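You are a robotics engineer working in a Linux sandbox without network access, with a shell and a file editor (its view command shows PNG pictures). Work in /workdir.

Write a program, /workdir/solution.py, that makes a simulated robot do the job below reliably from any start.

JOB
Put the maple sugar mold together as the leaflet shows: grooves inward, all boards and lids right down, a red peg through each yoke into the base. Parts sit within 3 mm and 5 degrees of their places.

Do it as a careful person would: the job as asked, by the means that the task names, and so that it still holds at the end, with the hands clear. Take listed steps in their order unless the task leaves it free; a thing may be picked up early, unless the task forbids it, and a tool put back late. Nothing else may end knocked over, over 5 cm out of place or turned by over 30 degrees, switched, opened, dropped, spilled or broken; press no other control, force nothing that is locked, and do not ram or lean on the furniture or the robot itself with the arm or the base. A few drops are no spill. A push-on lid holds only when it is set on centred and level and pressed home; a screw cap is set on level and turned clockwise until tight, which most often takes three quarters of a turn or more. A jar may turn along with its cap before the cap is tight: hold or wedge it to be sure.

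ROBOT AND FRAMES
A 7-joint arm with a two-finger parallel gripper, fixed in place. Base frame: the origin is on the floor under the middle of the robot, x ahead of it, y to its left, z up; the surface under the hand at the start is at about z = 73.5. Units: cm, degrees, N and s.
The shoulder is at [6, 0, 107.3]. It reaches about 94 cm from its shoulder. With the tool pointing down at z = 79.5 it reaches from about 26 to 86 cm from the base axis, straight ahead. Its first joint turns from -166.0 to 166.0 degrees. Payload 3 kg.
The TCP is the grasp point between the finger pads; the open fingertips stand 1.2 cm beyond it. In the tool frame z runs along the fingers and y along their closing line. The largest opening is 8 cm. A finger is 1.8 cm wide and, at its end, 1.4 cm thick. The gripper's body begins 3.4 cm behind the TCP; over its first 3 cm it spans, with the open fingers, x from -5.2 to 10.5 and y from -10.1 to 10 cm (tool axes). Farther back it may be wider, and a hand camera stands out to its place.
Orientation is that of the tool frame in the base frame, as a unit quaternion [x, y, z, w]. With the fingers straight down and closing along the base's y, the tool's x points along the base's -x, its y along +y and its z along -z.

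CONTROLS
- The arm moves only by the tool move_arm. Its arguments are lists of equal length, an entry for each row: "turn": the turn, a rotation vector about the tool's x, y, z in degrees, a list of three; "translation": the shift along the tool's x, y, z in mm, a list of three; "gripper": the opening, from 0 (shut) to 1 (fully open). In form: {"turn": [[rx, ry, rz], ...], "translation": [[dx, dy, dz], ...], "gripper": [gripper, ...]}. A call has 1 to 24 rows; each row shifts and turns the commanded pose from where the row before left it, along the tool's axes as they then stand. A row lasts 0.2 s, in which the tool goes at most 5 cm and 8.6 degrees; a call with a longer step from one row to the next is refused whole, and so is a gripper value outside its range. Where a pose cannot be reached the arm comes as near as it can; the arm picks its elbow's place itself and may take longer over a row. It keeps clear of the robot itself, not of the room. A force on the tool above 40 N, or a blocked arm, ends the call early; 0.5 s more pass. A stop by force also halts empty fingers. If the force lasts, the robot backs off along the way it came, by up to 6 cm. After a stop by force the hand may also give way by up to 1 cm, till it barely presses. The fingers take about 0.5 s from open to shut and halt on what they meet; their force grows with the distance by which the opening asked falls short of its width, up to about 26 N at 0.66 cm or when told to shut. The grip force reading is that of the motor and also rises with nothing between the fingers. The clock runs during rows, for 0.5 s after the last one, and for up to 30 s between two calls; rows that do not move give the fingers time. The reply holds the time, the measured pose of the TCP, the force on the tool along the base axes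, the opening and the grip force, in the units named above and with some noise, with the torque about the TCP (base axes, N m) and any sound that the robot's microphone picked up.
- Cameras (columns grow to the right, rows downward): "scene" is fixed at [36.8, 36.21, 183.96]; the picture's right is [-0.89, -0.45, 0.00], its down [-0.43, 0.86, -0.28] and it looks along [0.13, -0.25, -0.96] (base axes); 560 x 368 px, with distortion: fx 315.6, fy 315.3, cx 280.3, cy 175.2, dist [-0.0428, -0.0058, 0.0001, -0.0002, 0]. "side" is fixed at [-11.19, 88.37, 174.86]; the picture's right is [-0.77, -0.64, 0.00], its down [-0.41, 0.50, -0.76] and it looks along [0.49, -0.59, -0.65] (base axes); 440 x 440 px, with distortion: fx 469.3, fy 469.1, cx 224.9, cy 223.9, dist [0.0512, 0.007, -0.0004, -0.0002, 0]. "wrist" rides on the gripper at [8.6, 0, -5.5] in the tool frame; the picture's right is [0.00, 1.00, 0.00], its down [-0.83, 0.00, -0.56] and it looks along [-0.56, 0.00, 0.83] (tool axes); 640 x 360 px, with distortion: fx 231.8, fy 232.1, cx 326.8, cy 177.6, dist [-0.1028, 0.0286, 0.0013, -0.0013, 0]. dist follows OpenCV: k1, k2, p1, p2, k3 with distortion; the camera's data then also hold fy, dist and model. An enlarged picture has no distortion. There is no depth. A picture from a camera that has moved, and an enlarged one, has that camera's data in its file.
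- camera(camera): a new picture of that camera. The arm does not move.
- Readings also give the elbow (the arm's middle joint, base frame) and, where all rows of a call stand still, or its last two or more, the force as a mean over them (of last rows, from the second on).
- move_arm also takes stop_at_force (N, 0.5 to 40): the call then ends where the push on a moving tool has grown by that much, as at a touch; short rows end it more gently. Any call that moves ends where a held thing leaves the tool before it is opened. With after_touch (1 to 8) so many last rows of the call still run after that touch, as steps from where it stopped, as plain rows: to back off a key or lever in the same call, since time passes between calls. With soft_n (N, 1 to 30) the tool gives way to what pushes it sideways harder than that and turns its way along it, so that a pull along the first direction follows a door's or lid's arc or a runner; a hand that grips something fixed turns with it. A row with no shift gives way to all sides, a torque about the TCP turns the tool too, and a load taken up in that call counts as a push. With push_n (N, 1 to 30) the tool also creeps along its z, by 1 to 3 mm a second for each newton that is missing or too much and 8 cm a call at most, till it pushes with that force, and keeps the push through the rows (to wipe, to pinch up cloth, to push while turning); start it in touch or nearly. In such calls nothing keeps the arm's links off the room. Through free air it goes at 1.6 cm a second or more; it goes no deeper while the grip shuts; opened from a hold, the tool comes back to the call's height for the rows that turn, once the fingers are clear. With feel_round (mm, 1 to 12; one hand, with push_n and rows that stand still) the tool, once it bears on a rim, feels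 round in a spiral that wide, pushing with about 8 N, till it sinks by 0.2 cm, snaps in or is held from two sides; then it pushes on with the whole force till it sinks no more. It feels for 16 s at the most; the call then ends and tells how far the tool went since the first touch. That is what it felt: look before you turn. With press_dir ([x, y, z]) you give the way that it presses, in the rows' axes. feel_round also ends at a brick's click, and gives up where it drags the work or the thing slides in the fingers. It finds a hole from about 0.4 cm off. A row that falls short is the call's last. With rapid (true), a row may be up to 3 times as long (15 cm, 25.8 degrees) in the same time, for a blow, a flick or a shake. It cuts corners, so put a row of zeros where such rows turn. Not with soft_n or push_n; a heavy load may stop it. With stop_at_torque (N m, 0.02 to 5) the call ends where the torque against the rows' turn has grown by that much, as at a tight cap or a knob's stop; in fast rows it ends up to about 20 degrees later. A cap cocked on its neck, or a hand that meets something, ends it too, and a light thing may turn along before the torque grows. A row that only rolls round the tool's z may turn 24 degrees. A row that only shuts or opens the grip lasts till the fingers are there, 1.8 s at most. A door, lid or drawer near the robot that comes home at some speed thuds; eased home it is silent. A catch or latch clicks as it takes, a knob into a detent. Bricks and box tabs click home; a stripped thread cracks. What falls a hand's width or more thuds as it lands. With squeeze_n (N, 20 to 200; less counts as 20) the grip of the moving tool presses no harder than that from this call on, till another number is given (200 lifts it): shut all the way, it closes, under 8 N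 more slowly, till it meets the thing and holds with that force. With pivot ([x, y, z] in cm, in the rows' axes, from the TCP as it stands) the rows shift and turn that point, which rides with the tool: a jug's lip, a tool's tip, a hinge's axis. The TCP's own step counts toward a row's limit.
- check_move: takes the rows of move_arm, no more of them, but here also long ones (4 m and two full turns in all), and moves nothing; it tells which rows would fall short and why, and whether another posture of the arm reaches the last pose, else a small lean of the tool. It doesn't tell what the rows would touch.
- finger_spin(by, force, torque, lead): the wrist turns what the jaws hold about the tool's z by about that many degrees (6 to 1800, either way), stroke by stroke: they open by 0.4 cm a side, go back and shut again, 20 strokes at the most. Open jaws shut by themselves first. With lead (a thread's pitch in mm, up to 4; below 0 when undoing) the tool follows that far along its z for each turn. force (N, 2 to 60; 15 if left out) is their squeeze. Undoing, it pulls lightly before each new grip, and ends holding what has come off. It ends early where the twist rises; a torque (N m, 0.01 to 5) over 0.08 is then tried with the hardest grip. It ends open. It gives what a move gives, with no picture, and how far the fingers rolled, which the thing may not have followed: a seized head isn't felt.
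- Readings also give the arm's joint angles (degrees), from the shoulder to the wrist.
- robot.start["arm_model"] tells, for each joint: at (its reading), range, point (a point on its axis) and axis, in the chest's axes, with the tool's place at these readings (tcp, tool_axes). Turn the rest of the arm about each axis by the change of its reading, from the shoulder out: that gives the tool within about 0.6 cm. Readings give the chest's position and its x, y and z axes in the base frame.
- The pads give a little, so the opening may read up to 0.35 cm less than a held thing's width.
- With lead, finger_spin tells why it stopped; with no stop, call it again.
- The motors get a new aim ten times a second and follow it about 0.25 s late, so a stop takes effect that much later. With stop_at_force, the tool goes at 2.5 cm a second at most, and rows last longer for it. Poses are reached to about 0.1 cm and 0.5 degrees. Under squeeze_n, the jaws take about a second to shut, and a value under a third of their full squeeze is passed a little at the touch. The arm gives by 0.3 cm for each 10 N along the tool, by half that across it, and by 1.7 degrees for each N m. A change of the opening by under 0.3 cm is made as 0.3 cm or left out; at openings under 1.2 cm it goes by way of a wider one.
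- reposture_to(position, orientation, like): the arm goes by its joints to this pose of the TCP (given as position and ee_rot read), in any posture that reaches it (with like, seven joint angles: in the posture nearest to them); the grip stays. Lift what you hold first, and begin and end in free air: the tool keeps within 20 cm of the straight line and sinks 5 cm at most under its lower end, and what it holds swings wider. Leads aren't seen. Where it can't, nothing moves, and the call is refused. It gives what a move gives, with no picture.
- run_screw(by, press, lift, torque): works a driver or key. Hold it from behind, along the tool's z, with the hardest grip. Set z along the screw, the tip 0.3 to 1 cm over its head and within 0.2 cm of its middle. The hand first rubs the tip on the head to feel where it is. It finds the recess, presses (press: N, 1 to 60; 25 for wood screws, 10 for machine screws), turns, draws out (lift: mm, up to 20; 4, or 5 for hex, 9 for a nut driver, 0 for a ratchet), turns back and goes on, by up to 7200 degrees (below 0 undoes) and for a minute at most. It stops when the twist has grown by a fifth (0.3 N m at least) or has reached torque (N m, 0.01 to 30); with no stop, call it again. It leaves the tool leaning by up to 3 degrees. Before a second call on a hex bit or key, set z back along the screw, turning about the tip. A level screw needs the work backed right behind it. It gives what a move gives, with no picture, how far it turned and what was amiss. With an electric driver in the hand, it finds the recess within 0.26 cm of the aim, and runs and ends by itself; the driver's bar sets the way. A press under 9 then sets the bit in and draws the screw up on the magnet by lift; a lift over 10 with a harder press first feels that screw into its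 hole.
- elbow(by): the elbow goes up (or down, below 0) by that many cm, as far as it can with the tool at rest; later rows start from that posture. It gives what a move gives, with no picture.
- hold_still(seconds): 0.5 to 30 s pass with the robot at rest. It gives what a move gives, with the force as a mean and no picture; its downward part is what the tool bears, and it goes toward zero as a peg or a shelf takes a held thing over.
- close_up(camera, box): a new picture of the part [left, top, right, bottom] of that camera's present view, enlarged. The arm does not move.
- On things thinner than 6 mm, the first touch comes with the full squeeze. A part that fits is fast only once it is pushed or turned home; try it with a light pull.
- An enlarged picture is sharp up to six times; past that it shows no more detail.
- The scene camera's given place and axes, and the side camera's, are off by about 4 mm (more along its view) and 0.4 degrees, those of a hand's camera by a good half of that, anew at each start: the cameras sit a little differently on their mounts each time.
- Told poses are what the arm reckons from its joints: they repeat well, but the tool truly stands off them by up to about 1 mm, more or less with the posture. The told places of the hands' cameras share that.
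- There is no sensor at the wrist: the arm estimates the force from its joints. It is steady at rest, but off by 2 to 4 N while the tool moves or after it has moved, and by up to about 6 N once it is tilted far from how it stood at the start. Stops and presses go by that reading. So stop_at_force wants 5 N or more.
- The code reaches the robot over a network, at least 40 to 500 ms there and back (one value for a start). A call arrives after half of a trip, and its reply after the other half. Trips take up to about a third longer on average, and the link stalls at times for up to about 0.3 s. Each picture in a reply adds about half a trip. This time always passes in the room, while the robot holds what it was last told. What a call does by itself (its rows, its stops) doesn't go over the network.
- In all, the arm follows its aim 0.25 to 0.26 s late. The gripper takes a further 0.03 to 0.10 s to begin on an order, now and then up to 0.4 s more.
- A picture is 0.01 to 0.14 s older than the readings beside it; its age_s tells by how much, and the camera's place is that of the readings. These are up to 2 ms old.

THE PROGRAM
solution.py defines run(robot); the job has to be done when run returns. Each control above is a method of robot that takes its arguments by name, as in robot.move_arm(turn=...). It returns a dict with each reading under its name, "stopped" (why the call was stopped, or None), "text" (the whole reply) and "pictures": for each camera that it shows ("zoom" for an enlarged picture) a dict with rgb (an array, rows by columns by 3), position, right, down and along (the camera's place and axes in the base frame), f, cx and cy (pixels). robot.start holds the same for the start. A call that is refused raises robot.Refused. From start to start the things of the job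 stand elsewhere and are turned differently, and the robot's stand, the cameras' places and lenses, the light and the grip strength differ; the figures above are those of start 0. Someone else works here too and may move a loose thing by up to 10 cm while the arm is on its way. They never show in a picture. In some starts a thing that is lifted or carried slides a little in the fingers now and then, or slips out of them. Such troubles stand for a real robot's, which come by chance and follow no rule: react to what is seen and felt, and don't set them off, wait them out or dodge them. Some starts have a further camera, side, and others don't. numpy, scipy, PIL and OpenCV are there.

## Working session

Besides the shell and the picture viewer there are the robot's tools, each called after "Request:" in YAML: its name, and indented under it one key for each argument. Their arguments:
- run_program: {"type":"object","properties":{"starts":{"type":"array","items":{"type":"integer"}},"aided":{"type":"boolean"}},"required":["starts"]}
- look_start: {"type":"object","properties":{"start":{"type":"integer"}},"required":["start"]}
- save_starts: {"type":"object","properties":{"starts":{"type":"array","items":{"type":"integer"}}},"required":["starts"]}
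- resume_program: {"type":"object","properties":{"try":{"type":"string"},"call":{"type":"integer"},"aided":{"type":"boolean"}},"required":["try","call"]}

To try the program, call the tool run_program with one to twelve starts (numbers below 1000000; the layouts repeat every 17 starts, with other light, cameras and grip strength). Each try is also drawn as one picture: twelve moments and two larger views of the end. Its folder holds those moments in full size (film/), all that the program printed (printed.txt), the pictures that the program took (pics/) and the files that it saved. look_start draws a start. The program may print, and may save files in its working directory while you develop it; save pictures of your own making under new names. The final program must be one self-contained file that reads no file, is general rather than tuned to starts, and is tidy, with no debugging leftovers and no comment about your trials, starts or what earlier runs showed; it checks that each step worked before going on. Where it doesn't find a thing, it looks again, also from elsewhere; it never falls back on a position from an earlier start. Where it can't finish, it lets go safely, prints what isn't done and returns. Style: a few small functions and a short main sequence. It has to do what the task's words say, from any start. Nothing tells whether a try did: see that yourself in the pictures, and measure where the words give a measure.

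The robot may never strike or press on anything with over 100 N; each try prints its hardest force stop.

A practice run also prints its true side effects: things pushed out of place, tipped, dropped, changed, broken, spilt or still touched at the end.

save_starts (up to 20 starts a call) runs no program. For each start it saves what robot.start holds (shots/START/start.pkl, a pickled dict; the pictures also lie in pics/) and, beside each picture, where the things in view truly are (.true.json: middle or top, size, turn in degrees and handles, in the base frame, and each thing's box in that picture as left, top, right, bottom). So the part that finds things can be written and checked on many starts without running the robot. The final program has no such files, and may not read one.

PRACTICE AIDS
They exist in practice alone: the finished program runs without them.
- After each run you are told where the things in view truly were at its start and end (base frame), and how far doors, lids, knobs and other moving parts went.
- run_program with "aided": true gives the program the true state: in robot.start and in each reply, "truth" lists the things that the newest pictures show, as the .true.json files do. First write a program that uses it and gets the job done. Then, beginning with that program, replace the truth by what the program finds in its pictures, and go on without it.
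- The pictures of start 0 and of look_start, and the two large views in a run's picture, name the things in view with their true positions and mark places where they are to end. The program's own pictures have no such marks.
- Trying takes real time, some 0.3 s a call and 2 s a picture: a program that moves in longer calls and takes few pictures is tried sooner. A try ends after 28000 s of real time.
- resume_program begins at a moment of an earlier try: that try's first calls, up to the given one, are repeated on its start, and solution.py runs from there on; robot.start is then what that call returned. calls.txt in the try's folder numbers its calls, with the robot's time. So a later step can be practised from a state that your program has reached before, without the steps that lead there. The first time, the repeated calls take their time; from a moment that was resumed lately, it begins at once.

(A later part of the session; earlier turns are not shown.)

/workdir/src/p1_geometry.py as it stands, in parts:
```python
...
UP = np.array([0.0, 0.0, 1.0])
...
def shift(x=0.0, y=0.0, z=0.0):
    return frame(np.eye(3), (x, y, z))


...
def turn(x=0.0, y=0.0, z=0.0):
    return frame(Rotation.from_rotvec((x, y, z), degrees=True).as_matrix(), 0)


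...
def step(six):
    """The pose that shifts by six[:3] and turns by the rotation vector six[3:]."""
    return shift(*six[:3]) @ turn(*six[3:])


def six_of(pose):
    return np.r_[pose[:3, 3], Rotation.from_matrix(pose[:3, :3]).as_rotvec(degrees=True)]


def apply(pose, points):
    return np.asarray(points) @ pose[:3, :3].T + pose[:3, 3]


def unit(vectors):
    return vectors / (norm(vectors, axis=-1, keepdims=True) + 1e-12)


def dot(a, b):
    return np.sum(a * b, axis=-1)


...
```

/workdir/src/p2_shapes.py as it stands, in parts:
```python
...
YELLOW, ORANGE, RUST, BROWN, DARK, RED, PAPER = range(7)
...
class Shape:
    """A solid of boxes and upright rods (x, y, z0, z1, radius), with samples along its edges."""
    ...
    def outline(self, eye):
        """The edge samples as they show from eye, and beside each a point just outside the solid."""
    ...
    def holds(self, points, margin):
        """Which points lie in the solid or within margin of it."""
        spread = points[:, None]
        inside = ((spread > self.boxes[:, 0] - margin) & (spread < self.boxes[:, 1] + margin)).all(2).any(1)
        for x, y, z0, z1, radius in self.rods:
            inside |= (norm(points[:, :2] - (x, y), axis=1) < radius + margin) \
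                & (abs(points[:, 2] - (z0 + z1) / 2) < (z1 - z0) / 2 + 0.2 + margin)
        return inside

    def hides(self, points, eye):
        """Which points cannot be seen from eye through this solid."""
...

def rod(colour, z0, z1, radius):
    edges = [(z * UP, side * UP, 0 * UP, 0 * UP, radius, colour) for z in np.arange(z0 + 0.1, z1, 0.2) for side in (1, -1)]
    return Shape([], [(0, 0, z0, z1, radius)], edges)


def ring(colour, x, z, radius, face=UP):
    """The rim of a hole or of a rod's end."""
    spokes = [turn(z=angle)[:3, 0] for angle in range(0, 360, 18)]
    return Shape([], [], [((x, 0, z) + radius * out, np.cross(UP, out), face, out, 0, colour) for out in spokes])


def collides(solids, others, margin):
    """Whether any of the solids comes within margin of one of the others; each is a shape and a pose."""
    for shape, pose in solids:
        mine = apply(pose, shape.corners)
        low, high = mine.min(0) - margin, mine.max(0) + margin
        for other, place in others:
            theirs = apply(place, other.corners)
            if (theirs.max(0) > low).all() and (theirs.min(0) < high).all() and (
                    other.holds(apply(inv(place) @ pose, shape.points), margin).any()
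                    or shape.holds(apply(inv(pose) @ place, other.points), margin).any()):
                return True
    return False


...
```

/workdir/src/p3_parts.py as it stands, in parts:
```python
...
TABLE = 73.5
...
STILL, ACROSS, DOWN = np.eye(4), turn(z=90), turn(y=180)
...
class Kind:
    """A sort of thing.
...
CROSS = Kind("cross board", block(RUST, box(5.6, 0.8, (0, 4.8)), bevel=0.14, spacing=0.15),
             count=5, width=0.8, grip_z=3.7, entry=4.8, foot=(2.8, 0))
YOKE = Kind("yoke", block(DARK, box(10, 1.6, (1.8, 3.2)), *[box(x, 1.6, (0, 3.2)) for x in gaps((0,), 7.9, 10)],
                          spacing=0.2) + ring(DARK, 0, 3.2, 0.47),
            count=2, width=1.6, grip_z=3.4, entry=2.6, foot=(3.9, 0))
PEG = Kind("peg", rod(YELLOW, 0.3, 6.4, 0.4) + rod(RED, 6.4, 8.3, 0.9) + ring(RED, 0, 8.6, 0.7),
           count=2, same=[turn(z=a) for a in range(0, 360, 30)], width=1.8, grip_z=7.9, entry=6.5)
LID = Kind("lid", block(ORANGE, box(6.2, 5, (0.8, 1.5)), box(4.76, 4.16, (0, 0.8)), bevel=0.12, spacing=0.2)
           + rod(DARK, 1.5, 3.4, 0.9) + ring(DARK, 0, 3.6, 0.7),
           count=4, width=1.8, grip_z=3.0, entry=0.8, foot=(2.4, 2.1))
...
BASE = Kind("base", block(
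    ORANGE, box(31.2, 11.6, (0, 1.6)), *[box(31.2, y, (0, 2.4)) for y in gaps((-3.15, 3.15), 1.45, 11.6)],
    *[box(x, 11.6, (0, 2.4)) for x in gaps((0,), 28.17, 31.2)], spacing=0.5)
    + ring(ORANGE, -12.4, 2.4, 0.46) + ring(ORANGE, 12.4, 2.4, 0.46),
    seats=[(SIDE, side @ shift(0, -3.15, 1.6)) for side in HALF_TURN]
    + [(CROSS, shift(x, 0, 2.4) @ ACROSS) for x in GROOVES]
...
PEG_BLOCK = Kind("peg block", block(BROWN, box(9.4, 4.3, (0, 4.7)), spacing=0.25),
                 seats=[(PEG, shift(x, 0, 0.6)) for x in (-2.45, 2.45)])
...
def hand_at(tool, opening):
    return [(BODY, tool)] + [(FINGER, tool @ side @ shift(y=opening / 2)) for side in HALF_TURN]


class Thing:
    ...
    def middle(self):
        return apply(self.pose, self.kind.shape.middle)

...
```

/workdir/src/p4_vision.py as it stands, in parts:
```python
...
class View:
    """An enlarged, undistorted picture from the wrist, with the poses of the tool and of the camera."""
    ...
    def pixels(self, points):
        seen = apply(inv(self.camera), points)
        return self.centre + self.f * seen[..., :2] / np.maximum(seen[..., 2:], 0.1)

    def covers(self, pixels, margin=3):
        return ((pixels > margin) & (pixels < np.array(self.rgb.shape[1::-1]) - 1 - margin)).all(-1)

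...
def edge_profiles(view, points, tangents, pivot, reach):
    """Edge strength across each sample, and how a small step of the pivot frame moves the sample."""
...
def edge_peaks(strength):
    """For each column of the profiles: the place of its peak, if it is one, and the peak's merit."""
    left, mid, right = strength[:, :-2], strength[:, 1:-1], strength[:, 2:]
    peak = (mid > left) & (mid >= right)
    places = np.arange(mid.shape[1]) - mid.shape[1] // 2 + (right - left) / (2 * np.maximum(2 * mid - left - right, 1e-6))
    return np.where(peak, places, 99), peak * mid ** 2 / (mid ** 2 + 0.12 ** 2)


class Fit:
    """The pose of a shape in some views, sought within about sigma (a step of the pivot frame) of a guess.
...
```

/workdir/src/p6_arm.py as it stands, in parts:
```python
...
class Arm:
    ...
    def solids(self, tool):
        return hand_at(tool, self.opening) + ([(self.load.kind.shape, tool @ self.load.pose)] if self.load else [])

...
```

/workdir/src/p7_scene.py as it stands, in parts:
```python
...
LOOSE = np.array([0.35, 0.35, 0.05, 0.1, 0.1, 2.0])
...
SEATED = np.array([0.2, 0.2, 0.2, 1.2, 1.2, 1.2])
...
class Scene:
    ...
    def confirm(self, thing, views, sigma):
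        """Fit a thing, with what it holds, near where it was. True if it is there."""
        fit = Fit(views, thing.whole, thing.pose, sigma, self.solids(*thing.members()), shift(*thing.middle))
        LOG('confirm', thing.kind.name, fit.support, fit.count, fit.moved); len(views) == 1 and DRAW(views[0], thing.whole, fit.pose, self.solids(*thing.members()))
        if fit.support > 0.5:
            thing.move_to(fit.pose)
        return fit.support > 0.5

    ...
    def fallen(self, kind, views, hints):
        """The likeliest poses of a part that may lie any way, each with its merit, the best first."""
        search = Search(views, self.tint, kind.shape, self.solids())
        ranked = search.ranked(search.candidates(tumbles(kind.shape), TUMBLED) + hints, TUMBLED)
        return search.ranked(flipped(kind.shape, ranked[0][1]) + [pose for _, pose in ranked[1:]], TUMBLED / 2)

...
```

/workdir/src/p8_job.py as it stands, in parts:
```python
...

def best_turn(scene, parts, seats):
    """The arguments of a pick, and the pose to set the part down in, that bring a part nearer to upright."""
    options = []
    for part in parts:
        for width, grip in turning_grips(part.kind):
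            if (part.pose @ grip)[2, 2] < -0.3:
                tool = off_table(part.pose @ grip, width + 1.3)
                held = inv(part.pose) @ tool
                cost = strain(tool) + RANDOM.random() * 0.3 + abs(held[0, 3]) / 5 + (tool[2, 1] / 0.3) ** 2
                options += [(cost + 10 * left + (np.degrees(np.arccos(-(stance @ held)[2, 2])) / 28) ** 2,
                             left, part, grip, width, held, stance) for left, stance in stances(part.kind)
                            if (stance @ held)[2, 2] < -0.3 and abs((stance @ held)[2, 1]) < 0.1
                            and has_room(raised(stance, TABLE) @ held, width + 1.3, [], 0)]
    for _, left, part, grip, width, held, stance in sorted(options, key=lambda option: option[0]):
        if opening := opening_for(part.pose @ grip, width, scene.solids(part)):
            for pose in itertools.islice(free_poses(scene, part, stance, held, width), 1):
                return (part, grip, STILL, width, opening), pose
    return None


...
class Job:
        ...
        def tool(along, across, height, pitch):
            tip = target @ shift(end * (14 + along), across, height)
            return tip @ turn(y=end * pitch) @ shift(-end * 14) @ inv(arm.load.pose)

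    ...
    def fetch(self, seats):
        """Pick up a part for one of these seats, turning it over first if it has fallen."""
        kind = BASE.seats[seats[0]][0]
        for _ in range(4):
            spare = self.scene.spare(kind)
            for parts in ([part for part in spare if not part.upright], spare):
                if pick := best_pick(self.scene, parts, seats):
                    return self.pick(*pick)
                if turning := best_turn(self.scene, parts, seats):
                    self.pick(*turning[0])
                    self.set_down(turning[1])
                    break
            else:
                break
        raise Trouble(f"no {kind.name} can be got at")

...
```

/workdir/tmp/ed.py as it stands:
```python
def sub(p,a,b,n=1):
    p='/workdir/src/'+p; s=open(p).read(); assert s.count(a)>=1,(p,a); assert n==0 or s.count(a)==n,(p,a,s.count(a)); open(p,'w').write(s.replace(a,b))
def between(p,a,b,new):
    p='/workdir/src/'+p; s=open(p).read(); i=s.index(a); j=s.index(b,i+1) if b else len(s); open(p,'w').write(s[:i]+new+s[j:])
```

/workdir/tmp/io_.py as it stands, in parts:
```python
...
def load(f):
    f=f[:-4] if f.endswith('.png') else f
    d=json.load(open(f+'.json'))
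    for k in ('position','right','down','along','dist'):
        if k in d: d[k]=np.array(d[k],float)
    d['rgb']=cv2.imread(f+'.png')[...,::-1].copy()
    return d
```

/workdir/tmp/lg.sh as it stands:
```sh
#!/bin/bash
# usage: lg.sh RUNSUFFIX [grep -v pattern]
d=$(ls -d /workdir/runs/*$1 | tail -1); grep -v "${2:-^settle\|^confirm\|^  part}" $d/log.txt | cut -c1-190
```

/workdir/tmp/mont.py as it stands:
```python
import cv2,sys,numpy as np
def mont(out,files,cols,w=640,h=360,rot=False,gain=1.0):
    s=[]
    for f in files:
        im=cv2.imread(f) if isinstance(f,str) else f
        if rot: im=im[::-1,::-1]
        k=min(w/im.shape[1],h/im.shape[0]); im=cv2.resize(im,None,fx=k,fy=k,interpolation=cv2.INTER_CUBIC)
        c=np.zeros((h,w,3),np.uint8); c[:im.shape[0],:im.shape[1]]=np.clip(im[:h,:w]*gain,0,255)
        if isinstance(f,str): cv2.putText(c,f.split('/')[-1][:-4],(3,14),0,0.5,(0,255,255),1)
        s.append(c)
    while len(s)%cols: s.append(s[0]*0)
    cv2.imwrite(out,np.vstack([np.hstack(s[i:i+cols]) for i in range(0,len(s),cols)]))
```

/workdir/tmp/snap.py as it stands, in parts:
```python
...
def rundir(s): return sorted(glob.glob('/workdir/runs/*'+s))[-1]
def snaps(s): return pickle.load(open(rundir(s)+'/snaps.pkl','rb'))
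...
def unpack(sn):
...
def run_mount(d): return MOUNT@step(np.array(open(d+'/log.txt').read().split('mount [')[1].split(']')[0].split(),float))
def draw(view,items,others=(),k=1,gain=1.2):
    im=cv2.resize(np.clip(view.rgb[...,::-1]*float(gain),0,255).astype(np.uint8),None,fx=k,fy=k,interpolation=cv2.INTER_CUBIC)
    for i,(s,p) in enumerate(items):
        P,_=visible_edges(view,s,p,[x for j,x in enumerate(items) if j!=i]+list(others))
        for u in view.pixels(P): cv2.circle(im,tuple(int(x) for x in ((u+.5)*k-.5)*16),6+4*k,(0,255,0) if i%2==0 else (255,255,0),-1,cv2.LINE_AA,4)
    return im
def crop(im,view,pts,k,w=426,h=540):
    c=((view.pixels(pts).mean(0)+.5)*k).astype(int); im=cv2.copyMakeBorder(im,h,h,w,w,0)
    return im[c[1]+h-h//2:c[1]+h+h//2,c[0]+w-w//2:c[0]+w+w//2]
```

View /workdir/tmp/a.png

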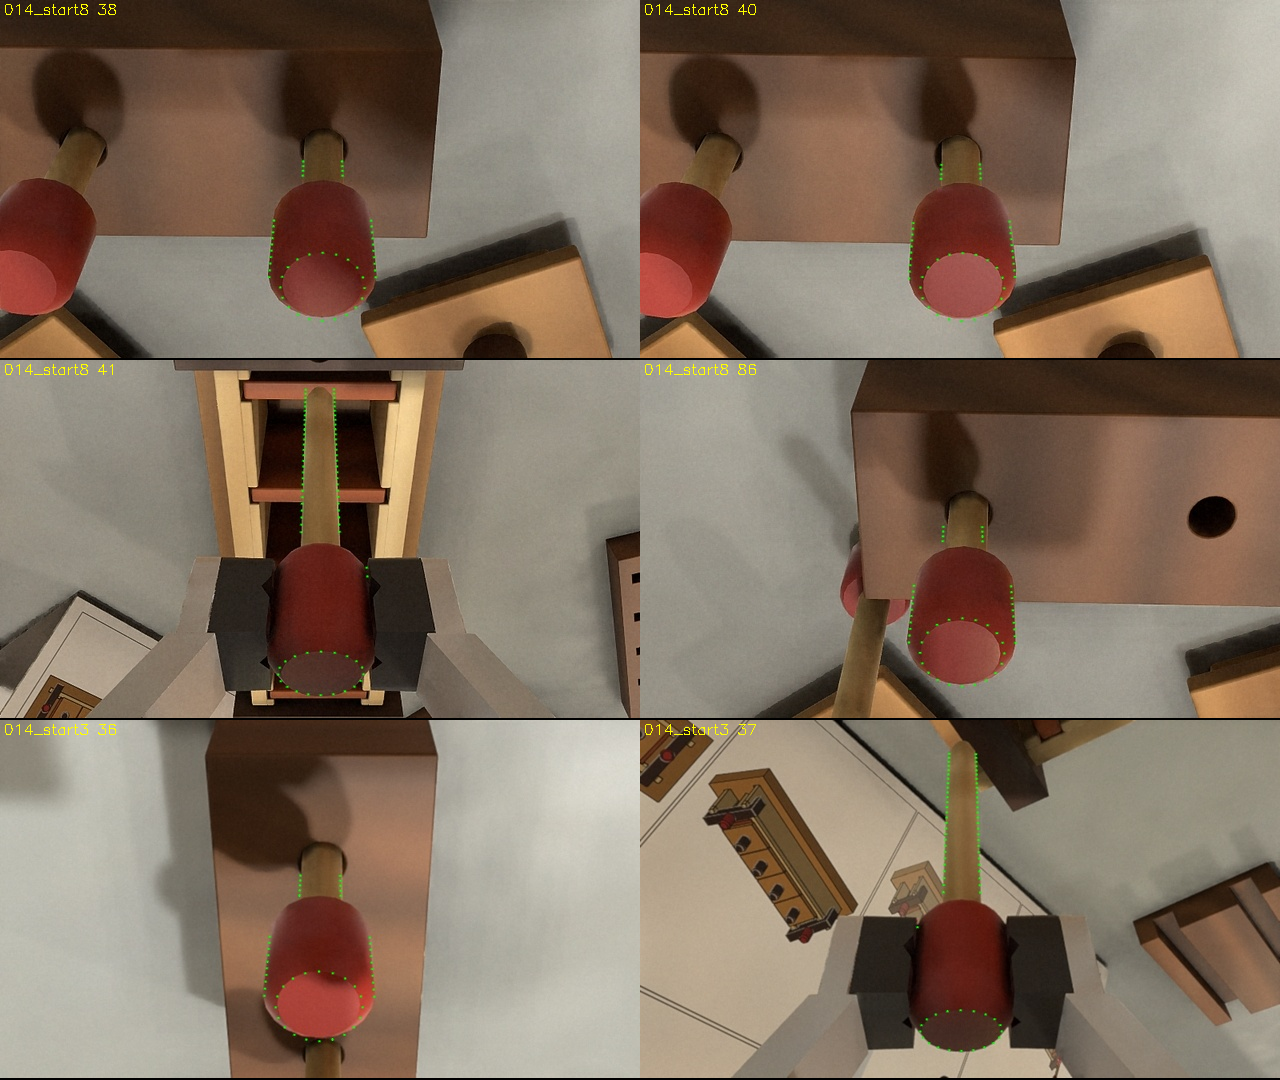

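```bash
cd /workdir/tmp && cat io_.py; ls ../runs/014_start8/pics | head -70 | tr '\n' ' '; grep -n "close_up" ../runs/014_start8/calls.txt | sed -n 1,5p; grep -c close_up ../runs/014_start8/calls.txt; cat ../runs/014_start8/pics/$(ls ../runs/014_start8/pics | grep json | sed -n 20p)
```

```text
import json,cv2,numpy as np
def load(f):
    f=f[:-4] if f.endswith('.png') else f
    d=json.load(open(f+'.json'))
    for k in ('position','right','down','along','dist'):
        if k in d: d[k]=np.array(d[k],float)
    d['rgb']=cv2.imread(f+'.png')[...,::-1].copy()
    return d
000_scene.json 000_scene.png 000_side.json 000_side.png 000_wrist.json 000_wrist.png 004_zoom.json 004_zoom.png 008_zoom.json 008_zoom.png 011_zoom.json 011_zoom.png 015_zoom.json 015_zoom.png 019_zoom.json 019_zoom.png 022_zoom.json 022_zoom.png 026_zoom.json 026_zoom.png 030_zoom.json 030_zoom.png 033_zoom.json 033_zoom.png 037_zoom.json 037_zoom.png 048_zoom.json 048_zoom.png 050_zoom.json 050_zoom.png 085_zoom.json 085_zoom.png 087_zoom.json 087_zoom.png 101_zoom.json 101_zoom.png 105_zoom.json 105_zoom.png 115_zoom.json 115_zoom.png 117_zoom.json 117_zoom.png 134_zoom.json 134_zoom.png 138_zoom.json 138_zoom.png 147_zoom.json 147_zoom.png 149_zoom.json 149_zoom.png 162_zoom.json 162_zoom.png 165_zoom.json 165_zoom.png 177_zoom.json 177_zoom.png 180_zoom.json 180_zoom.png 191_zoom.json 191_zoom.png 194_zoom.json 194_zoom.png 202_zoom.json 202_zoom.png 204_zoom.json 204_zoom.png 222_zoom.json 222_zoom.png 225_zoom.json 225_zoom.png 3:3 6.5 s close_up
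6:6 11.0 s close_up
9:9 15.5 s close_up
12:12 19.8 s close_up
15:15 52.5 s close_up
131
{"position": [38.54, 34.14, 97.29], "right": [-1.0, 0.0043, -0.0022], "down": [0.0024, 0.8307, 0.5567], "along": [0.0043, 0.5567, -0.8307], "f": 212.0, "cx": 324.1, "cy": 178.0, "age_s": 0.024}
```

```bash
cd /workdir/tmp && python3 - <<'E'
from ed import *
between('p2_shapes.py','def rod(','def collides','''def circle(z, radius, x=0.0):
    """Points on a level circle, each with its direction from the middle."""
    spokes = [turn(z=angle)[:3, 0] for angle in range(0, 360, 15)]
    return [((x, 0, z) + radius * out, out) for out in spokes]


def rod(colour, z0, z1, radius, bevel=0.0):
    """An upright cylinder with rounded ends; only its outline shows as an edge."""
    core = [(z * UP, UP, radius) for z in np.arange(z0 + bevel + 0.1, z1 - bevel, 0.2)]
    if bevel:
        core += [(at, np.cross(UP, out), bevel) for z in (z0 + bevel, z1 - bevel) for at, out in circle(z, radius - bevel)]
    edges = [(at, side * tangent, 0 * UP, 0 * UP, r, colour) for at, tangent, r in core for side in (1, -1)]
    cuts = {(bevel * a, bevel * b) for a, b in ((0, 1), (0.3, 0.3), (1, 0))}
    return Shape([], [(0, 0, z0 + a, z1 - a, radius - b) for a, b in cuts], edges)


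def ring(colour, z, radius, x=0.0, face=UP):
    """The rim of a hole or of a rod's flat end."""
    return Shape([], [], [(at, np.cross(UP, out), face, out, 0, colour) for at, out in circle(z, radius, x)])


''')
sub('p2_shapes.py','(z1 - z0) / 2 + 0.2 + margin','(z1 - z0) / 2 + margin')
sub('p3_parts.py','ring(DARK, 0, 3.2, 0.47)','ring(DARK, 3.2, 0.47)')
sub('p3_parts.py','ring(ORANGE, -12.4, 2.4, 0.46) + ring(ORANGE, 12.4, 2.4, 0.46)','ring(ORANGE, 2.4, 0.46, -12.4) + ring(ORANGE, 2.4, 0.46, 12.4)')
sub('p3_parts.py','''rod(YELLOW, 0.3, 6.4, 0.4) + rod(RED, 6.4, 8.3, 0.9) + ring(RED, 0, 8.6, 0.7),''','''rod(YELLOW, 0.35, 6.4, 0.4) + rod(YELLOW, 0, 0.1, 0.26) + ring(YELLOW, 0, 0.27, face=-UP)
           + rod(RED, 6.4, 8.6, 0.9, 0.25) + ring(RED, 8.6, 0.72) + ring(RED, 6.4, 0.76, face=-UP),''')
sub('p3_parts.py','''rod(DARK, 1.5, 3.4, 0.9) + ring(DARK, 0, 3.6, 0.7)''','rod(DARK, 1.5, 3.6, 0.9, 0.25) + ring(DARK, 3.6, 0.72)')
E
cat > raw.py <<'E'
from snap import *
def raw_views(run,ids):
    d=rundir(run); L=pickle.load(open(d+'/overlays.pkl','rb')); m=run_mount(d)
    fs=sorted(glob.glob(d+'/pics/*_zoom.png')); small=[cv2.resize(np.clip(cv2.imread(f)*1.4,0,255),(64,36),interpolation=cv2.INTER_AREA) for f in fs]
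    out=[]
    for i in ids:
        im=cv2.resize(cv2.imdecode(L[i],1).astype(float),(64,36),interpolation=cv2.INTER_AREA)
        j=np.argmin([abs(im-s).mean() for s in small]); out.append(View(load(fs[j]),m))
    return out
E
cat > t13.py <<'E'
from raw import *
ims=[]
for run,i,spin in (('014_start8',41,90),('014_start3',37,180),('014_start3',41,180)):
    v,=raw_views(run,[i]); v.hand=hand_at(v.tool,1.72)
    g=v.tool@inv(shift(z=7.9)@DOWN)
    f=Fit([v],PEG.shape,g,[0.3,0.03,0.45,0.4,3,0.3],pivot=v.tool); print(f.support,f.count,f.moved)
    im=draw(v,[(PEG.shape,f.pose)],k=3,gain=1.6)
    ims.append(np.vstack([crop(im,v,apply(f.pose,[(0,0,1.0)]),3,426,250),crop(im,v,apply(f.pose,[(0,0,7.5)]),3,426,600)]))
cv2.imwrite('a.png',np.hstack(ims))
E
python3 t13.py
```

```text
Traceback (most recent call last):
  File "/workdir/tmp/t13.py", line 1, in <module>
    from raw import *
  File "/workdir/tmp/raw.py", line 1, in <module>
    from snap import *
  File "/workdir/tmp/snap.py", line 2, in <module>
    exec(''.join(open(f).read() for f in sorted(glob.glob('/workdir/src/p[1-8]*.py')))+open('/workdir/tmp/debug_head.py').read())
    ~~~~^^^^^^^^^^^^^^^^^^^^^^^^^^^^^^^^^^^^^^^^^^^^^^^^^^^^^^^^^^^^^^^^^^^^^^^^^^^^^^^^^^^^^^^^^^^^^^^^^^^^^^^^^^^^^^^^^^^^^^^^^
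  File "<string>", line 248, in <module>
  File "<string>", line 180, in rod
  File "<string>", line 116, in __init__
ValueError: not enough values to unpack (expected 6, got 0)
```

View /workdir/tmp/a.png

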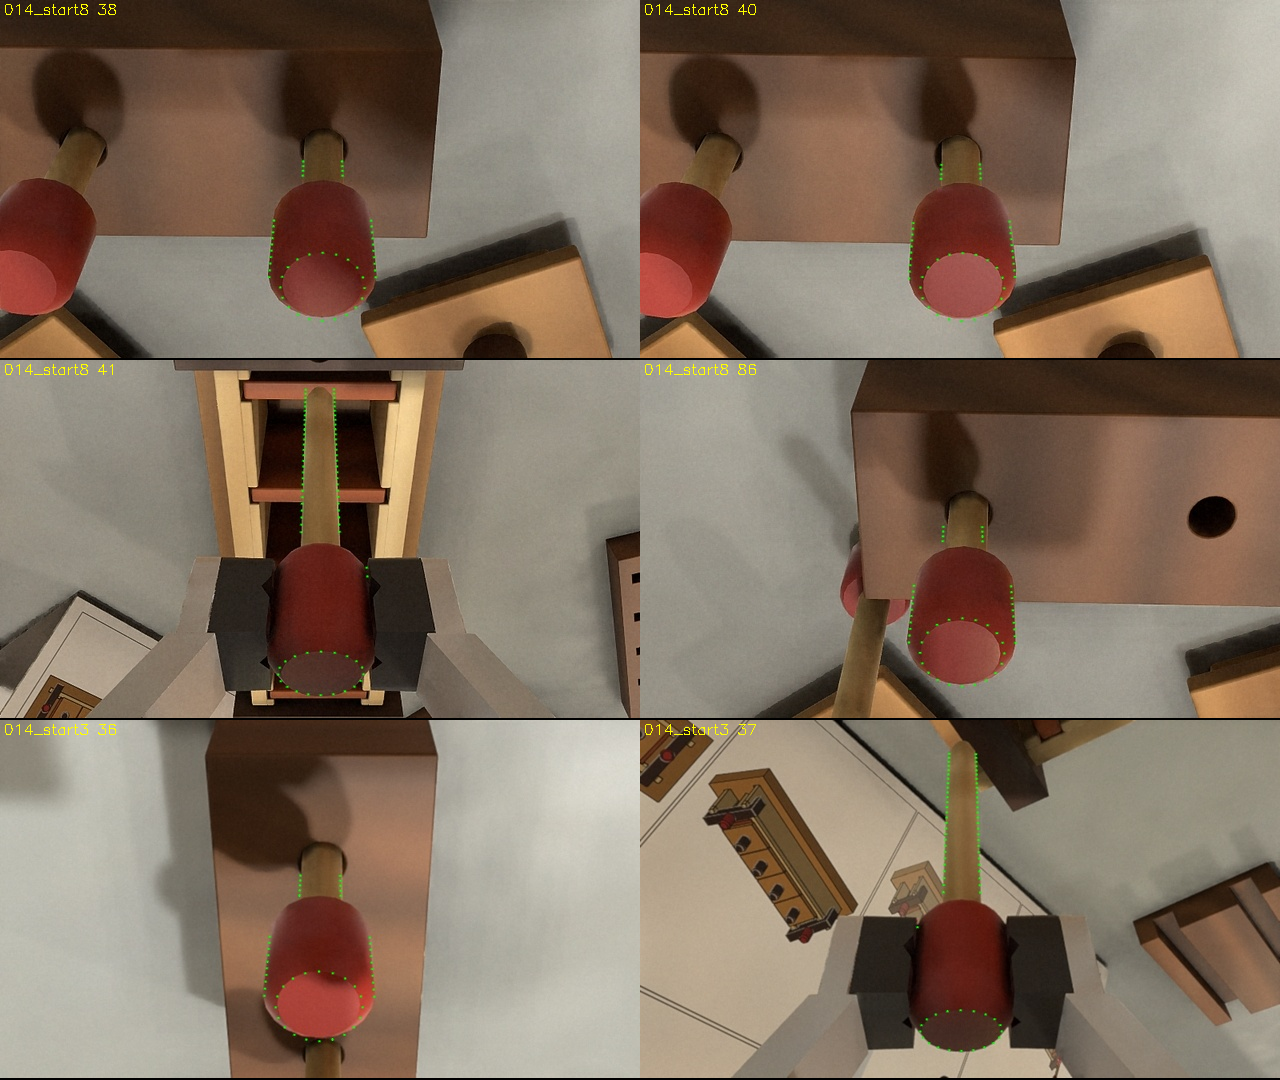

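```bash
cd /workdir/tmp && python3 - <<'E'
from ed import *
sub('p3_parts.py',' + rod(YELLOW, 0, 0.1, 0.26)',' + rod(YELLOW, 0, 0.3, 0.26)')
E
python3 t13.py
```

```text
0.7470413375176768 125 [ 0.02 -0.01 -0.2   0.26  0.28 -0.  ]
0.7937436098434336 132 [-0.26  0.01  0.04 -0.15  1.93  0.  ]
0.8321424272718532 133 [-0.25  0.02  0.08 -0.25  1.71  0.  ]
```

View /workdir/tmp/a.png

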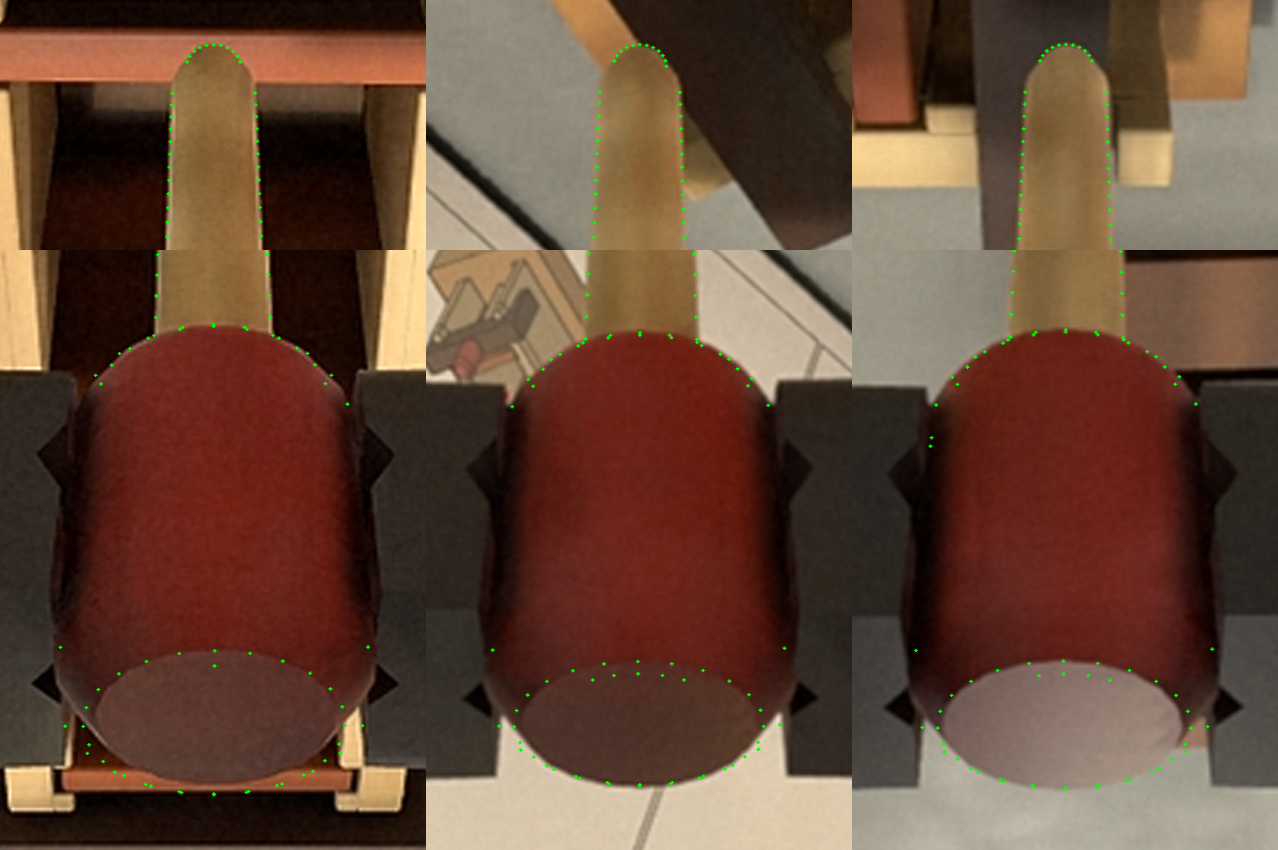

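```bash
cd /workdir/tmp && python3 - <<'E'
from ed import *
between('p2_shapes.py','def circle(','def collides','''def rod(colour, z0, z1, radius):
    edges = [(z * UP, side * UP, 0 * UP, 0 * UP, radius, colour) for z in np.arange(z0 + 0.1, z1, 0.2) for side in (1, -1)]
    return Shape([], [(0, 0, z0, z1, radius)], edges)


def ring(colour, z, radius, x=0.0, face=UP):
    """The rim of a hole or of a rod's flat end."""
    spokes = [turn(z=angle)[:3, 0] for angle in range(0, 360, 15)]
    return Shape([], [], [((x, 0, z) + radius * out, np.cross(UP, out), face, out, 0, colour) for out in spokes])


''')
sub('p2_shapes.py','(z1 - z0) / 2 + margin','(z1 - z0) / 2 + 0.2 + margin')
between('p3_parts.py','PEG = Kind(','           count=2, same=[turn(z=a)','''PEG = Kind("peg", ring(YELLOW, 0, 0.27, face=-UP) + rod(YELLOW, 0.35, 6.6, 0.4)
           + ring(RED, 6.4, 0.76, face=-UP) + rod(RED, 6.65, 8.25, 0.9) + ring(RED, 8.6, 0.68),
''')
sub('p3_parts.py','rod(DARK, 1.5, 3.6, 0.9, 0.25) + ring(DARK, 3.6, 0.72)','rod(DARK, 1.5, 3.4, 0.9) + ring(DARK, 3.6, 0.7)')
E
cat > t14.py <<'E'
from raw import *
def peg(p):
    rt,zb,rb,zt,rtop,rs,rh=p
    return ring(YELLOW,0,rt,face=-UP)+rod(YELLOW,0.4,6.6,rs)+ring(RED,zb,rb,face=-UP)+rod(RED,6.7,8.2,rh)+ring(RED,zt,rtop)
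p0=np.array([0.27,6.4,0.76,8.6,0.68,0.4,0.9])
sets=[]
for run,i in (('014_start8',41),('014_start3',37),('014_start3',41)):
    v,=raw_views(run,[i]); v.hand=hand_at(v.tool,1.72)
    f=Fit([v],peg(p0),v.tool@inv(shift(z=7.9)@DOWN),[0.3,0.03,0.45,0.4,3,0.3],pivot=v.tool); print('hand',f.support,f.count,f.moved); sets.append(([v],f.pose,[]))
S=snaps('014_start8'); sc,V=unpack(S[17]); m,p=sc.fallen(PEG,V,[])[0]
f=Fit(V,peg(p0),p,SEATED); print('up',f.support,f.count,six_of(f.pose)); sets.append((V,f.pose,[]))
for run,i,g in (('014_start8',38,(68.12,27.32)),('014_start8',40,(68.08,27.23)),('014_start8',86,(73.12,28.55)),('014_start3',36,(20.39,-44.85)),('014_start3',40,(24.83,-47.02))):
    v,=raw_views(run,[i]); o=[(PEG_BLOCK.shape,shift(*g,TABLE))]
    f=Fit([v],peg(p0),shift(*g,74.0),[.3,.3,.1,.5,.5,.01],o,shift(*g,78)); print('pick',f.support,f.count,f.moved); sets.append(([v],f.pose,o))
# joint least squares
obs=[]
sh=peg(p0)
for V,pose,o in sets:
    ob=[]
    for v in V:
        eye=v.camera[:3,3]; P,Q=(apply(pose,x) for x in sh.outline(apply(inv(pose),eye)))
        keep=np.flatnonzero(v.covers(v.pixels(P)))
        for s,pl in [(sh,pose),*v.hand,*o]: keep=keep[~s.hides(apply(inv(pl),Q[keep]),apply(inv(pl),eye))]
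        T=sh.tangents[keep]@pose[:3,:3].T
        st,_=edge_profiles(v,P[keep],T,pose,5); pl,me=edge_peaks(st); w=me*np.exp(-.5*(pl/2.5)**2); k=w.argmax(1); r=np.arange(len(k))
        px=v.pixels(P[keep]); al=unit(v.pixels(P[keep]+.01*T)-px); ac=al[:,::-1]*(1,-1); ok=w[r,k]>.2
        ob.append((v,keep[ok],(px+ac*pl[r,k][:,None])[ok],ac[ok]))
    obs.append(ob)
def res(x):
    s=peg(x[:7]); out=[(x[:7]-p0)/[.1,.1,.1,.003,.1,.05,.05]]
    for j,((V,pose,o),ob) in enumerate(zip(sets,obs)):
        d=x[7+6*j:13+6*j]; po=pose@step(d); out.append(d/[.5,.5,.5,2,2,.01])
        for v,keep,px,ac in ob:
            P=apply(po,s.outline(apply(inv(po),v.camera[:3,3]))[0][keep]); out.append(dot(v.pixels(P)-px,ac))
    return np.concatenate(out)
r=least_squares(res,np.r_[p0,np.zeros(6*len(sets))],loss='soft_l1'); np.set_printoptions(precision=3)
print(r.x[:7],np.median(abs(r.fun))); print(r.x[7:].reshape(-1,6))
E
python3 t14.py
```

```text
hand 0.9368066124904906 104 [-0.04 -0.   -0.13  0.31  0.42 -0.  ]
hand 0.9145332383833988 104 [-0.19  0.01 -0.   -0.12  1.41  0.  ]
hand 0.936316069605318 104 [-0.14  0.02  0.02 -0.31  1.11 -0.  ]
up 0.8812013044274872 360 [ 74.41  32.78  82.2  168.72 -62.44   0.24]
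pick 0.7540170544001615 58 [-0.12  0.22  0.01 -0.33 -0.09  0.  ]
pick 0.8847601373389109 56 [-0.13  0.24 -0.03 -0.08 -0.59  0.  ]
pick 0.7703104760514465 58 [-0.23  0.13 -0.   -0.25 -0.24  0.  ]
pick 0.8676057609550997 58 [ 0.14 -0.06 -0.02  0.09  0.3   0.  ]
pick 0.8016900422756187 59 [ 0.25 -0.05 -0.07  0.03  0.28  0.  ]
[0.265 6.5   0.799 8.599 0.663 0.4   0.892] 0.36292765696262047
[[-0.057 -0.002  0.084 -0.007 -0.592 -0.   ]
 [-0.069  0.002  0.091  0.007 -0.753  0.   ]
 [-0.063  0.004  0.086  0.019 -0.691 -0.   ]
 [ 0.005  0.001 -0.046 -0.046 -0.128 -0.   ]
 [ 0.021 -0.125  0.089 -0.453 -0.041 -0.   ]
 [ 0.032 -0.03   0.116  0.357 -0.116 -0.   ]
 [ 0.014 -0.078  0.066 -0.132 -0.024  0.   ]
 [-0.07   0.039  0.136 -0.052 -0.142 -0.   ]
 [-0.068  0.037  0.054  0.119  0.16   0.   ]]
```

```bash
cd /workdir/tmp && python3 - <<'E'
from ed import *
between('p3_parts.py','PEG = Kind(','           count=2, same=[turn(z=a)','''PEG = Kind("peg", ring(YELLOW, 0, 0.265, face=-UP) + rod(YELLOW, 0.35, 6.6, 0.4)
           + ring(RED, 6.5, 0.8, face=-UP) + rod(RED, 6.7, 8.3, 0.895) + ring(RED, 8.6, 0.665),
''')
sub('p3_parts.py','rod(DARK, 1.5, 3.4, 0.9) + ring(DARK, 3.6, 0.7)','rod(DARK, 1.5, 3.3, 0.895) + ring(DARK, 3.6, 0.665)')
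E
for r in 014_start4 014_start8 013_start4 013_start8; do echo $r; ./lg.sh $r | grep 'TROUBLE\|=== pick\|left the tool\|^seek\|set down' | cut -c1-150 | awk '/=== pick/{p=$0; next} /left the tool/{print p} {print}' | cut -c1-130| head -30; done
```

```text
014_start4
=== pick side board [ 65. 55.31 74.4 -0.06 -0.35 -77.63] grip [ 0. 0. 4.7 12.56 -0. 179.56] 0.00 1.30 3.70 [59.21 6.55 -4.09] 70.8
STOP stopped in row 5: the held thing left the tool [-0.9, 0.9, -0.1] [64.99, 54.87, 90.99] 88.00
TROUBLE the side board fell out of the fingers 88.00
=== pick cross board [ 52.61 42.23 74.28 -0.46 0.2 173.25] grip [ 0. 0. 3.7 0. -0. 0. ] 0.00 0.80 3.20 [131.05 -0.31 -0.12] 324.80
STOP stopped in row 1: the held thing left the tool [-0.3, -0.8, -0.9] [52.83, 42.25, 80.51] 337.90
TROUBLE the cross board fell out of the fingers 337.90
=== pick yoke [ 47.9 -6.8 73.52 -0.19 0.06 -68.09] grip [ 0. 0. 3.4 0. -0. 180. ] 0.00 1.60 4.00 [121.13 -0.14 0.12] 413.40
STOP stopped in row 4: the held thing left the tool [0.1, -0.1, 0.3] [47.8, -6.57, 87.63] 427.50
TROUBLE the yoke fell out of the fingers 427.50
seek cross board 0.38 [46.22 16.81 79.07] 0.62 [ 46.78 16.4 76.05 -0.15 0.66 -57.63]
seek yoke 0.81 [51.52 -5.25 74.02] 0.77 [50.17 -5.97 74.45 52.25 91.24 90.51]
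=== set down [ 63.58 8.72 74.3 64.26 -76.58 -76.58] [70.57 0.24 -0.08]
=== set down [ 63.58 8.72 74.3 64.26 -76.58 -76.58] [70.5 0.57 -0.2 ]
=== set down [ 63.58 8.72 74.3 64.26 -76.58 -76.58] [70.55 -0.12 0.04]
=== pick yoke [ 63.58 8.72 74.3 64.26 -76.58 -76.58] grip [ 0. 0.7 2.5 0. 127.28 127.28] 0.00 1.40 3.80 [70.57 0. 0. ] 578.60
STOP stopped in row 4: the held thing left the tool [-0.5, 0.7, -0.1] [61.03, 9.03, 85.47] 590.30
TROUBLE the yoke fell out of the fingers 590.30
seek yoke 0.79 [62.89 8.73 74.5 ] 0.68 [ 64.6 8.65 74.41 66.64 -72.02 -72.54]
=== set down [ 55.03 -12.23 74.3 37.89 -104.09 -104.09] [52.23 0.04 -0.03]
=== set down [ 55.03 -12.23 74.3 37.89 -104.09 -104.09] [52.27 -0.31 0.24]
=== set down [ 55.03 -12.23 74.3 37.89 -104.09 -104.09] [52.29 -0. 0. ]
=== pick yoke [ 55.03 -12.23 74.3 37.89 -104.09 -104.09] grip [ 0. 0.7 2.5 0. 127.28 127.28] 0.00 1.40 3.80 [52.27 0. 0. ] 711.30
STOP stopped in row 5: the held thing left the tool [-0.6, 0.1, -0.6] [53.36, -10.3, 86.44] 725.80
TROUBLE the yoke fell out of the fingers 725.80
seek yoke 0.51 [ 55.01 -12.52 73.29] 0.68 [ 56.96 -13.36 74.45 53. -89.55 -89.68]
=== set down [ 60.5 7.45 78.5 -116.4 20.53 116.4 ] [ 62.14 59.82 -31.62]
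=== pick lid [ 62.34 -2.49 73.56 0.08 0.25 168.25] grip [ 0. 0. 3. -0. -0. -90.] 0.00 1.80 4.20 [80.77 -0.17 0.06] 1044.40
STOP stopped in row 7: the held thing left the tool [-0.1, -1.3, -0.4] [61.51, -0.34, 88.0] 1058.70
TROUBLE the lid fell out of the fingers 1058.70
014_start8
=== pick peg [68.12 27.32 73.96 -0.14 -0.38 12.66] grip [ 0. 0. 7.9 0. -0. 90. ] 0.00 1.80 3.10 [78.89 -0.25 -0.32] 429.30
STOP stopped in row 8: the held thing left the tool [0.1, 3.4, -2.1] [67.97, 27.63, 85.55] 440.90
TROUBLE the peg fell out of the fingers 440.90
TROUBLE the peg does not go in 572.30
TROUBLE the peg does not go in 681.30
TROUBLE the peg does not go in 782.80
TROUBLE the peg does not go in 886.20
TROUBLE the peg fell out of the fingers 890.80
seek peg 0.47 [ 6.69 107.92 74.65] 0.12 [ 0.6 103.02 73.46 63.56 97.02 114.03]
seek peg 0.34 [-18.84 83. 73.69] 0.06 [-16.28 86.41 73. 94.1 33.26 -95.88]
seek peg 0.01 [36.07 37.49 79.45] 0.04 [ 35.84 34.14 73.51 -10.78 -0.33 -15.92]
TROUBLE the peg is not where it was 1005.00
seek peg 0.50 [74.39 32.5 78.06] 0.79 [ 74.42 32.78 81.66 3.5 179.93 -0.31]
TROUBLE the peg is not where it was 1072.70
013_start4
TROUBLE the side board does not sit right 104.50
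seek side board 0.91 [54. 24.46 78.48] 0.85 [ 54.03 24.53 75.57 -2.21 -0.74 -147.78]
TROUBLE the grip on the cross board failed 325.40
TROUBLE the arm fell short 328.70
TROUBLE the arm fell short 333.50
TROUBLE the arm fell short 336.00
TROUBLE the arm fell short 338.40
TROUBLE the arm fell short 340.90
TROUBLE the arm fell short 343.40
013_start8
TROUBLE the base is not in sight 19.30
TROUBLE the base is not in sight 47.60
TROUBLE the grip on the cross board failed 278.80
TROUBLE the arm fell short 284.90
TROUBLE the arm fell short 288.20
TROUBLE the arm fell short 290.50
TROUBLE the arm fell short 292.80
TROUBLE the arm fell short 295.00
```

```bash
cd /workdir/tmp && python3 - <<'E'
from ed import *
sub('p8_job.py','''options += [(cost + 10 * left + (np.degrees(np.arccos(-(stance @ held)[2, 2])) / 28) ** 2,''','''options += [(cost + 10 * left + 8.4 * (1 + (stance @ held)[2, 2]),''')
sub('p8_job.py','def best_turn(scene, parts, seats):','def best_turn(scene, parts):')
sub('p8_job.py','best_turn(self.scene, parts, seats)','best_turn(self.scene, parts)')
E
cat ../runs/014_*/log.txt | grep '^sits' | awk '{print $2, $3, $4, $(NF-1)}' | sort -k2,2n | head -24 | tr '\n' ';'; echo; cat ../runs/014_*/log.txt | grep '^sits' | awk '{print $2, $3, $4, $(NF-1)}' | sort -k4,4nr | head -14 | tr '\n' ';'; echo; grep -n -B3 -A12 'snap . inspect' ../runs/014_start4/log.txt | grep 'sits\|snap' | cut -c1-120 | head -30
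```

```text
3 0.00 0 0.00;3 0.00 0 0.00;4 0.00 10 0.00;4 0.00 11 0.00;5 0.00 0 0.00;5 0.00 0 0.00;9 0.54 79 0.12;9 0.66 94 0.14;9 0.68 96 0.12;9 0.70 40 0.20;13 0.72 187 0.16;2 0.72 73 0.10;2 0.74 74 0.24;4 0.75 283 0.38;10 0.79 49 0.16;11 0.79 187 0.11;4 0.80 356 0.27;9 0.80 61 0.07;3 0.81 273 0.29;6 0.81 257 0.22;2 0.83 256 0.28;0 0.84 515 0.09;0 0.84 677 0.11;11 0.84 444 0.11;
2 0.90 271 0.58;2 0.89 261 0.53;2 0.91 269 0.53;2 0.85 260 0.52;6 0.85 68 0.52;2 0.96 264 0.50;4 0.96 344 0.39;6 0.96 101 0.39;4 0.75 283 0.38;5 0.97 126 0.36;3 0.97 285 0.34;6 0.96 98 0.34;3 0.97 266 0.33;4 0.93 296 0.32;
196-snap 3 survey
197:snap 4 inspect
199-sits 6 0.95 258 [ 0.11 0.09 0.19 -0.31 -0.89 0.14] 0.29 #26
200-sits 5 0.92 277 [ 0.07 0.07 0.22 0.1 0.11 -0.42] 0.25 #26
201-sits 4 0.95 308 [ 0.12 0.02 0.24 1.62 -0.38 -0.43] 0.31 #26
202-sits 3 0.95 272 [ 0.06 -0.03 0.28 0.55 -0.08 -0.08] 0.30 #26
203-sits 1 0.93 699 [-0.04 -0.04 0.03 -0.76 -0.28 -0.05] 0.14 #26
204-sits 0 0.90 682 [0.02 0.01 0.01 0.2 0.27 0.13] 0.09 #26
240-snap 5 survey
241:snap 6 inspect
243-sits 6 0.94 264 [ 0.11 0.09 0.2 -0.57 -0.91 0.2 ] 0.30 #32
244-sits 5 0.95 262 [ 0.11 0.07 0.19 0.07 -0.76 -0.13] 0.27 #32
245-sits 4 0.93 358 [ 0.14 -0.03 0.22 0.41 -0.53 -0.97] 0.30 #32
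246-sits 3 0.97 285 [ 0.11 -0.02 0.26 0.51 -0.9 -0.38] 0.34 #32
247-sits 2 0.90 271 [-0.03 -0.21 0.48 1.2 0.24 0.37] 0.58 #32
248-sits 1 0.88 682 [-0.04 -0.03 0. -0.41 -0.2 -0.08] 0.09 #32
249-sits 0 0.84 677 [ 0.04 -0. -0.02 -0.01 0.3 0.1 ] 0.11 #32
251-snap 7 seek #33 #34 #35
253-snap 8 seek #36 #37 #38
```

```bash
cd /workdir/runs/014_start4 && ls . film; cd /workdir/tmp; cat > t15.py <<'E'
from snap import *
S=snaps('014_start4'); sc,V=unpack(S[6]); sc.confirm(sc.base,V,LOOSE)
ims=[]
for v in V:
    items=[]
    for seat in (2,3,4,5,6):
        part=sc.base.parts[seat]; nom=sc.base.pose@BASE.seats[seat][1]
        f=Fit(V,CROSS.shape,nom,SEATED,sc.solids(part),nom@shift(*CROSS.shape.middle)); print(seat,f.support,f.moved); items.append((CROSS.shape,nom))
    im=draw(v,items,[(p.kind.shape,p.pose) for p in (sc.base,sc.base.parts[0],sc.base.parts[1])],k=2,gain=1.6); ims.append(im[100:620])
cv2.imwrite('a.png',np.vstack(ims))
E
python3 t15.py
```

```text
.:
calls.txt
film
film.png
log.txt
overlays.pkl
pics
printed.txt
snaps.pkl
solution.py

film:
00_0s.png
01_63s.png
02_102s.png
03_146s.png
04_209s.png
05_297s.png
06_460s.png
07_634s.png
08_823s.png
09_961s.png
10_1127s.png
11_1256s.png
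2 0.963030651905297 [-0.05 -0.15  0.35  1.01  0.41  0.37]
3 0.9450927827650247 [ 0.05 -0.02  0.26  0.54  0.41 -0.1 ]
4 0.9372431143144243 [ 0.13 -0.03  0.22  0.44 -0.49 -0.99]
5 0.950036091944577 [ 0.1   0.06  0.17  0.08 -0.24 -0.27]
6 0.9366801091434279 [ 0.11  0.09  0.2  -0.57 -0.91  0.2 ]
2 0.954828970128172 [-0.02 -0.17  0.4   1.08 -0.29  0.11]
3 0.961603186598284 [ 0.11 -0.02  0.25  0.51 -0.91 -0.36]
4 0.9662610788540184 [ 0.11 -0.02  0.22  0.45 -0.9  -0.94]
5 0.9480458742344233 [ 0.11  0.06  0.17  0.08 -0.31 -0.26]
6 0.9347950659904452 [ 0.1   0.1   0.22 -0.59 -0.86  0.16]
```

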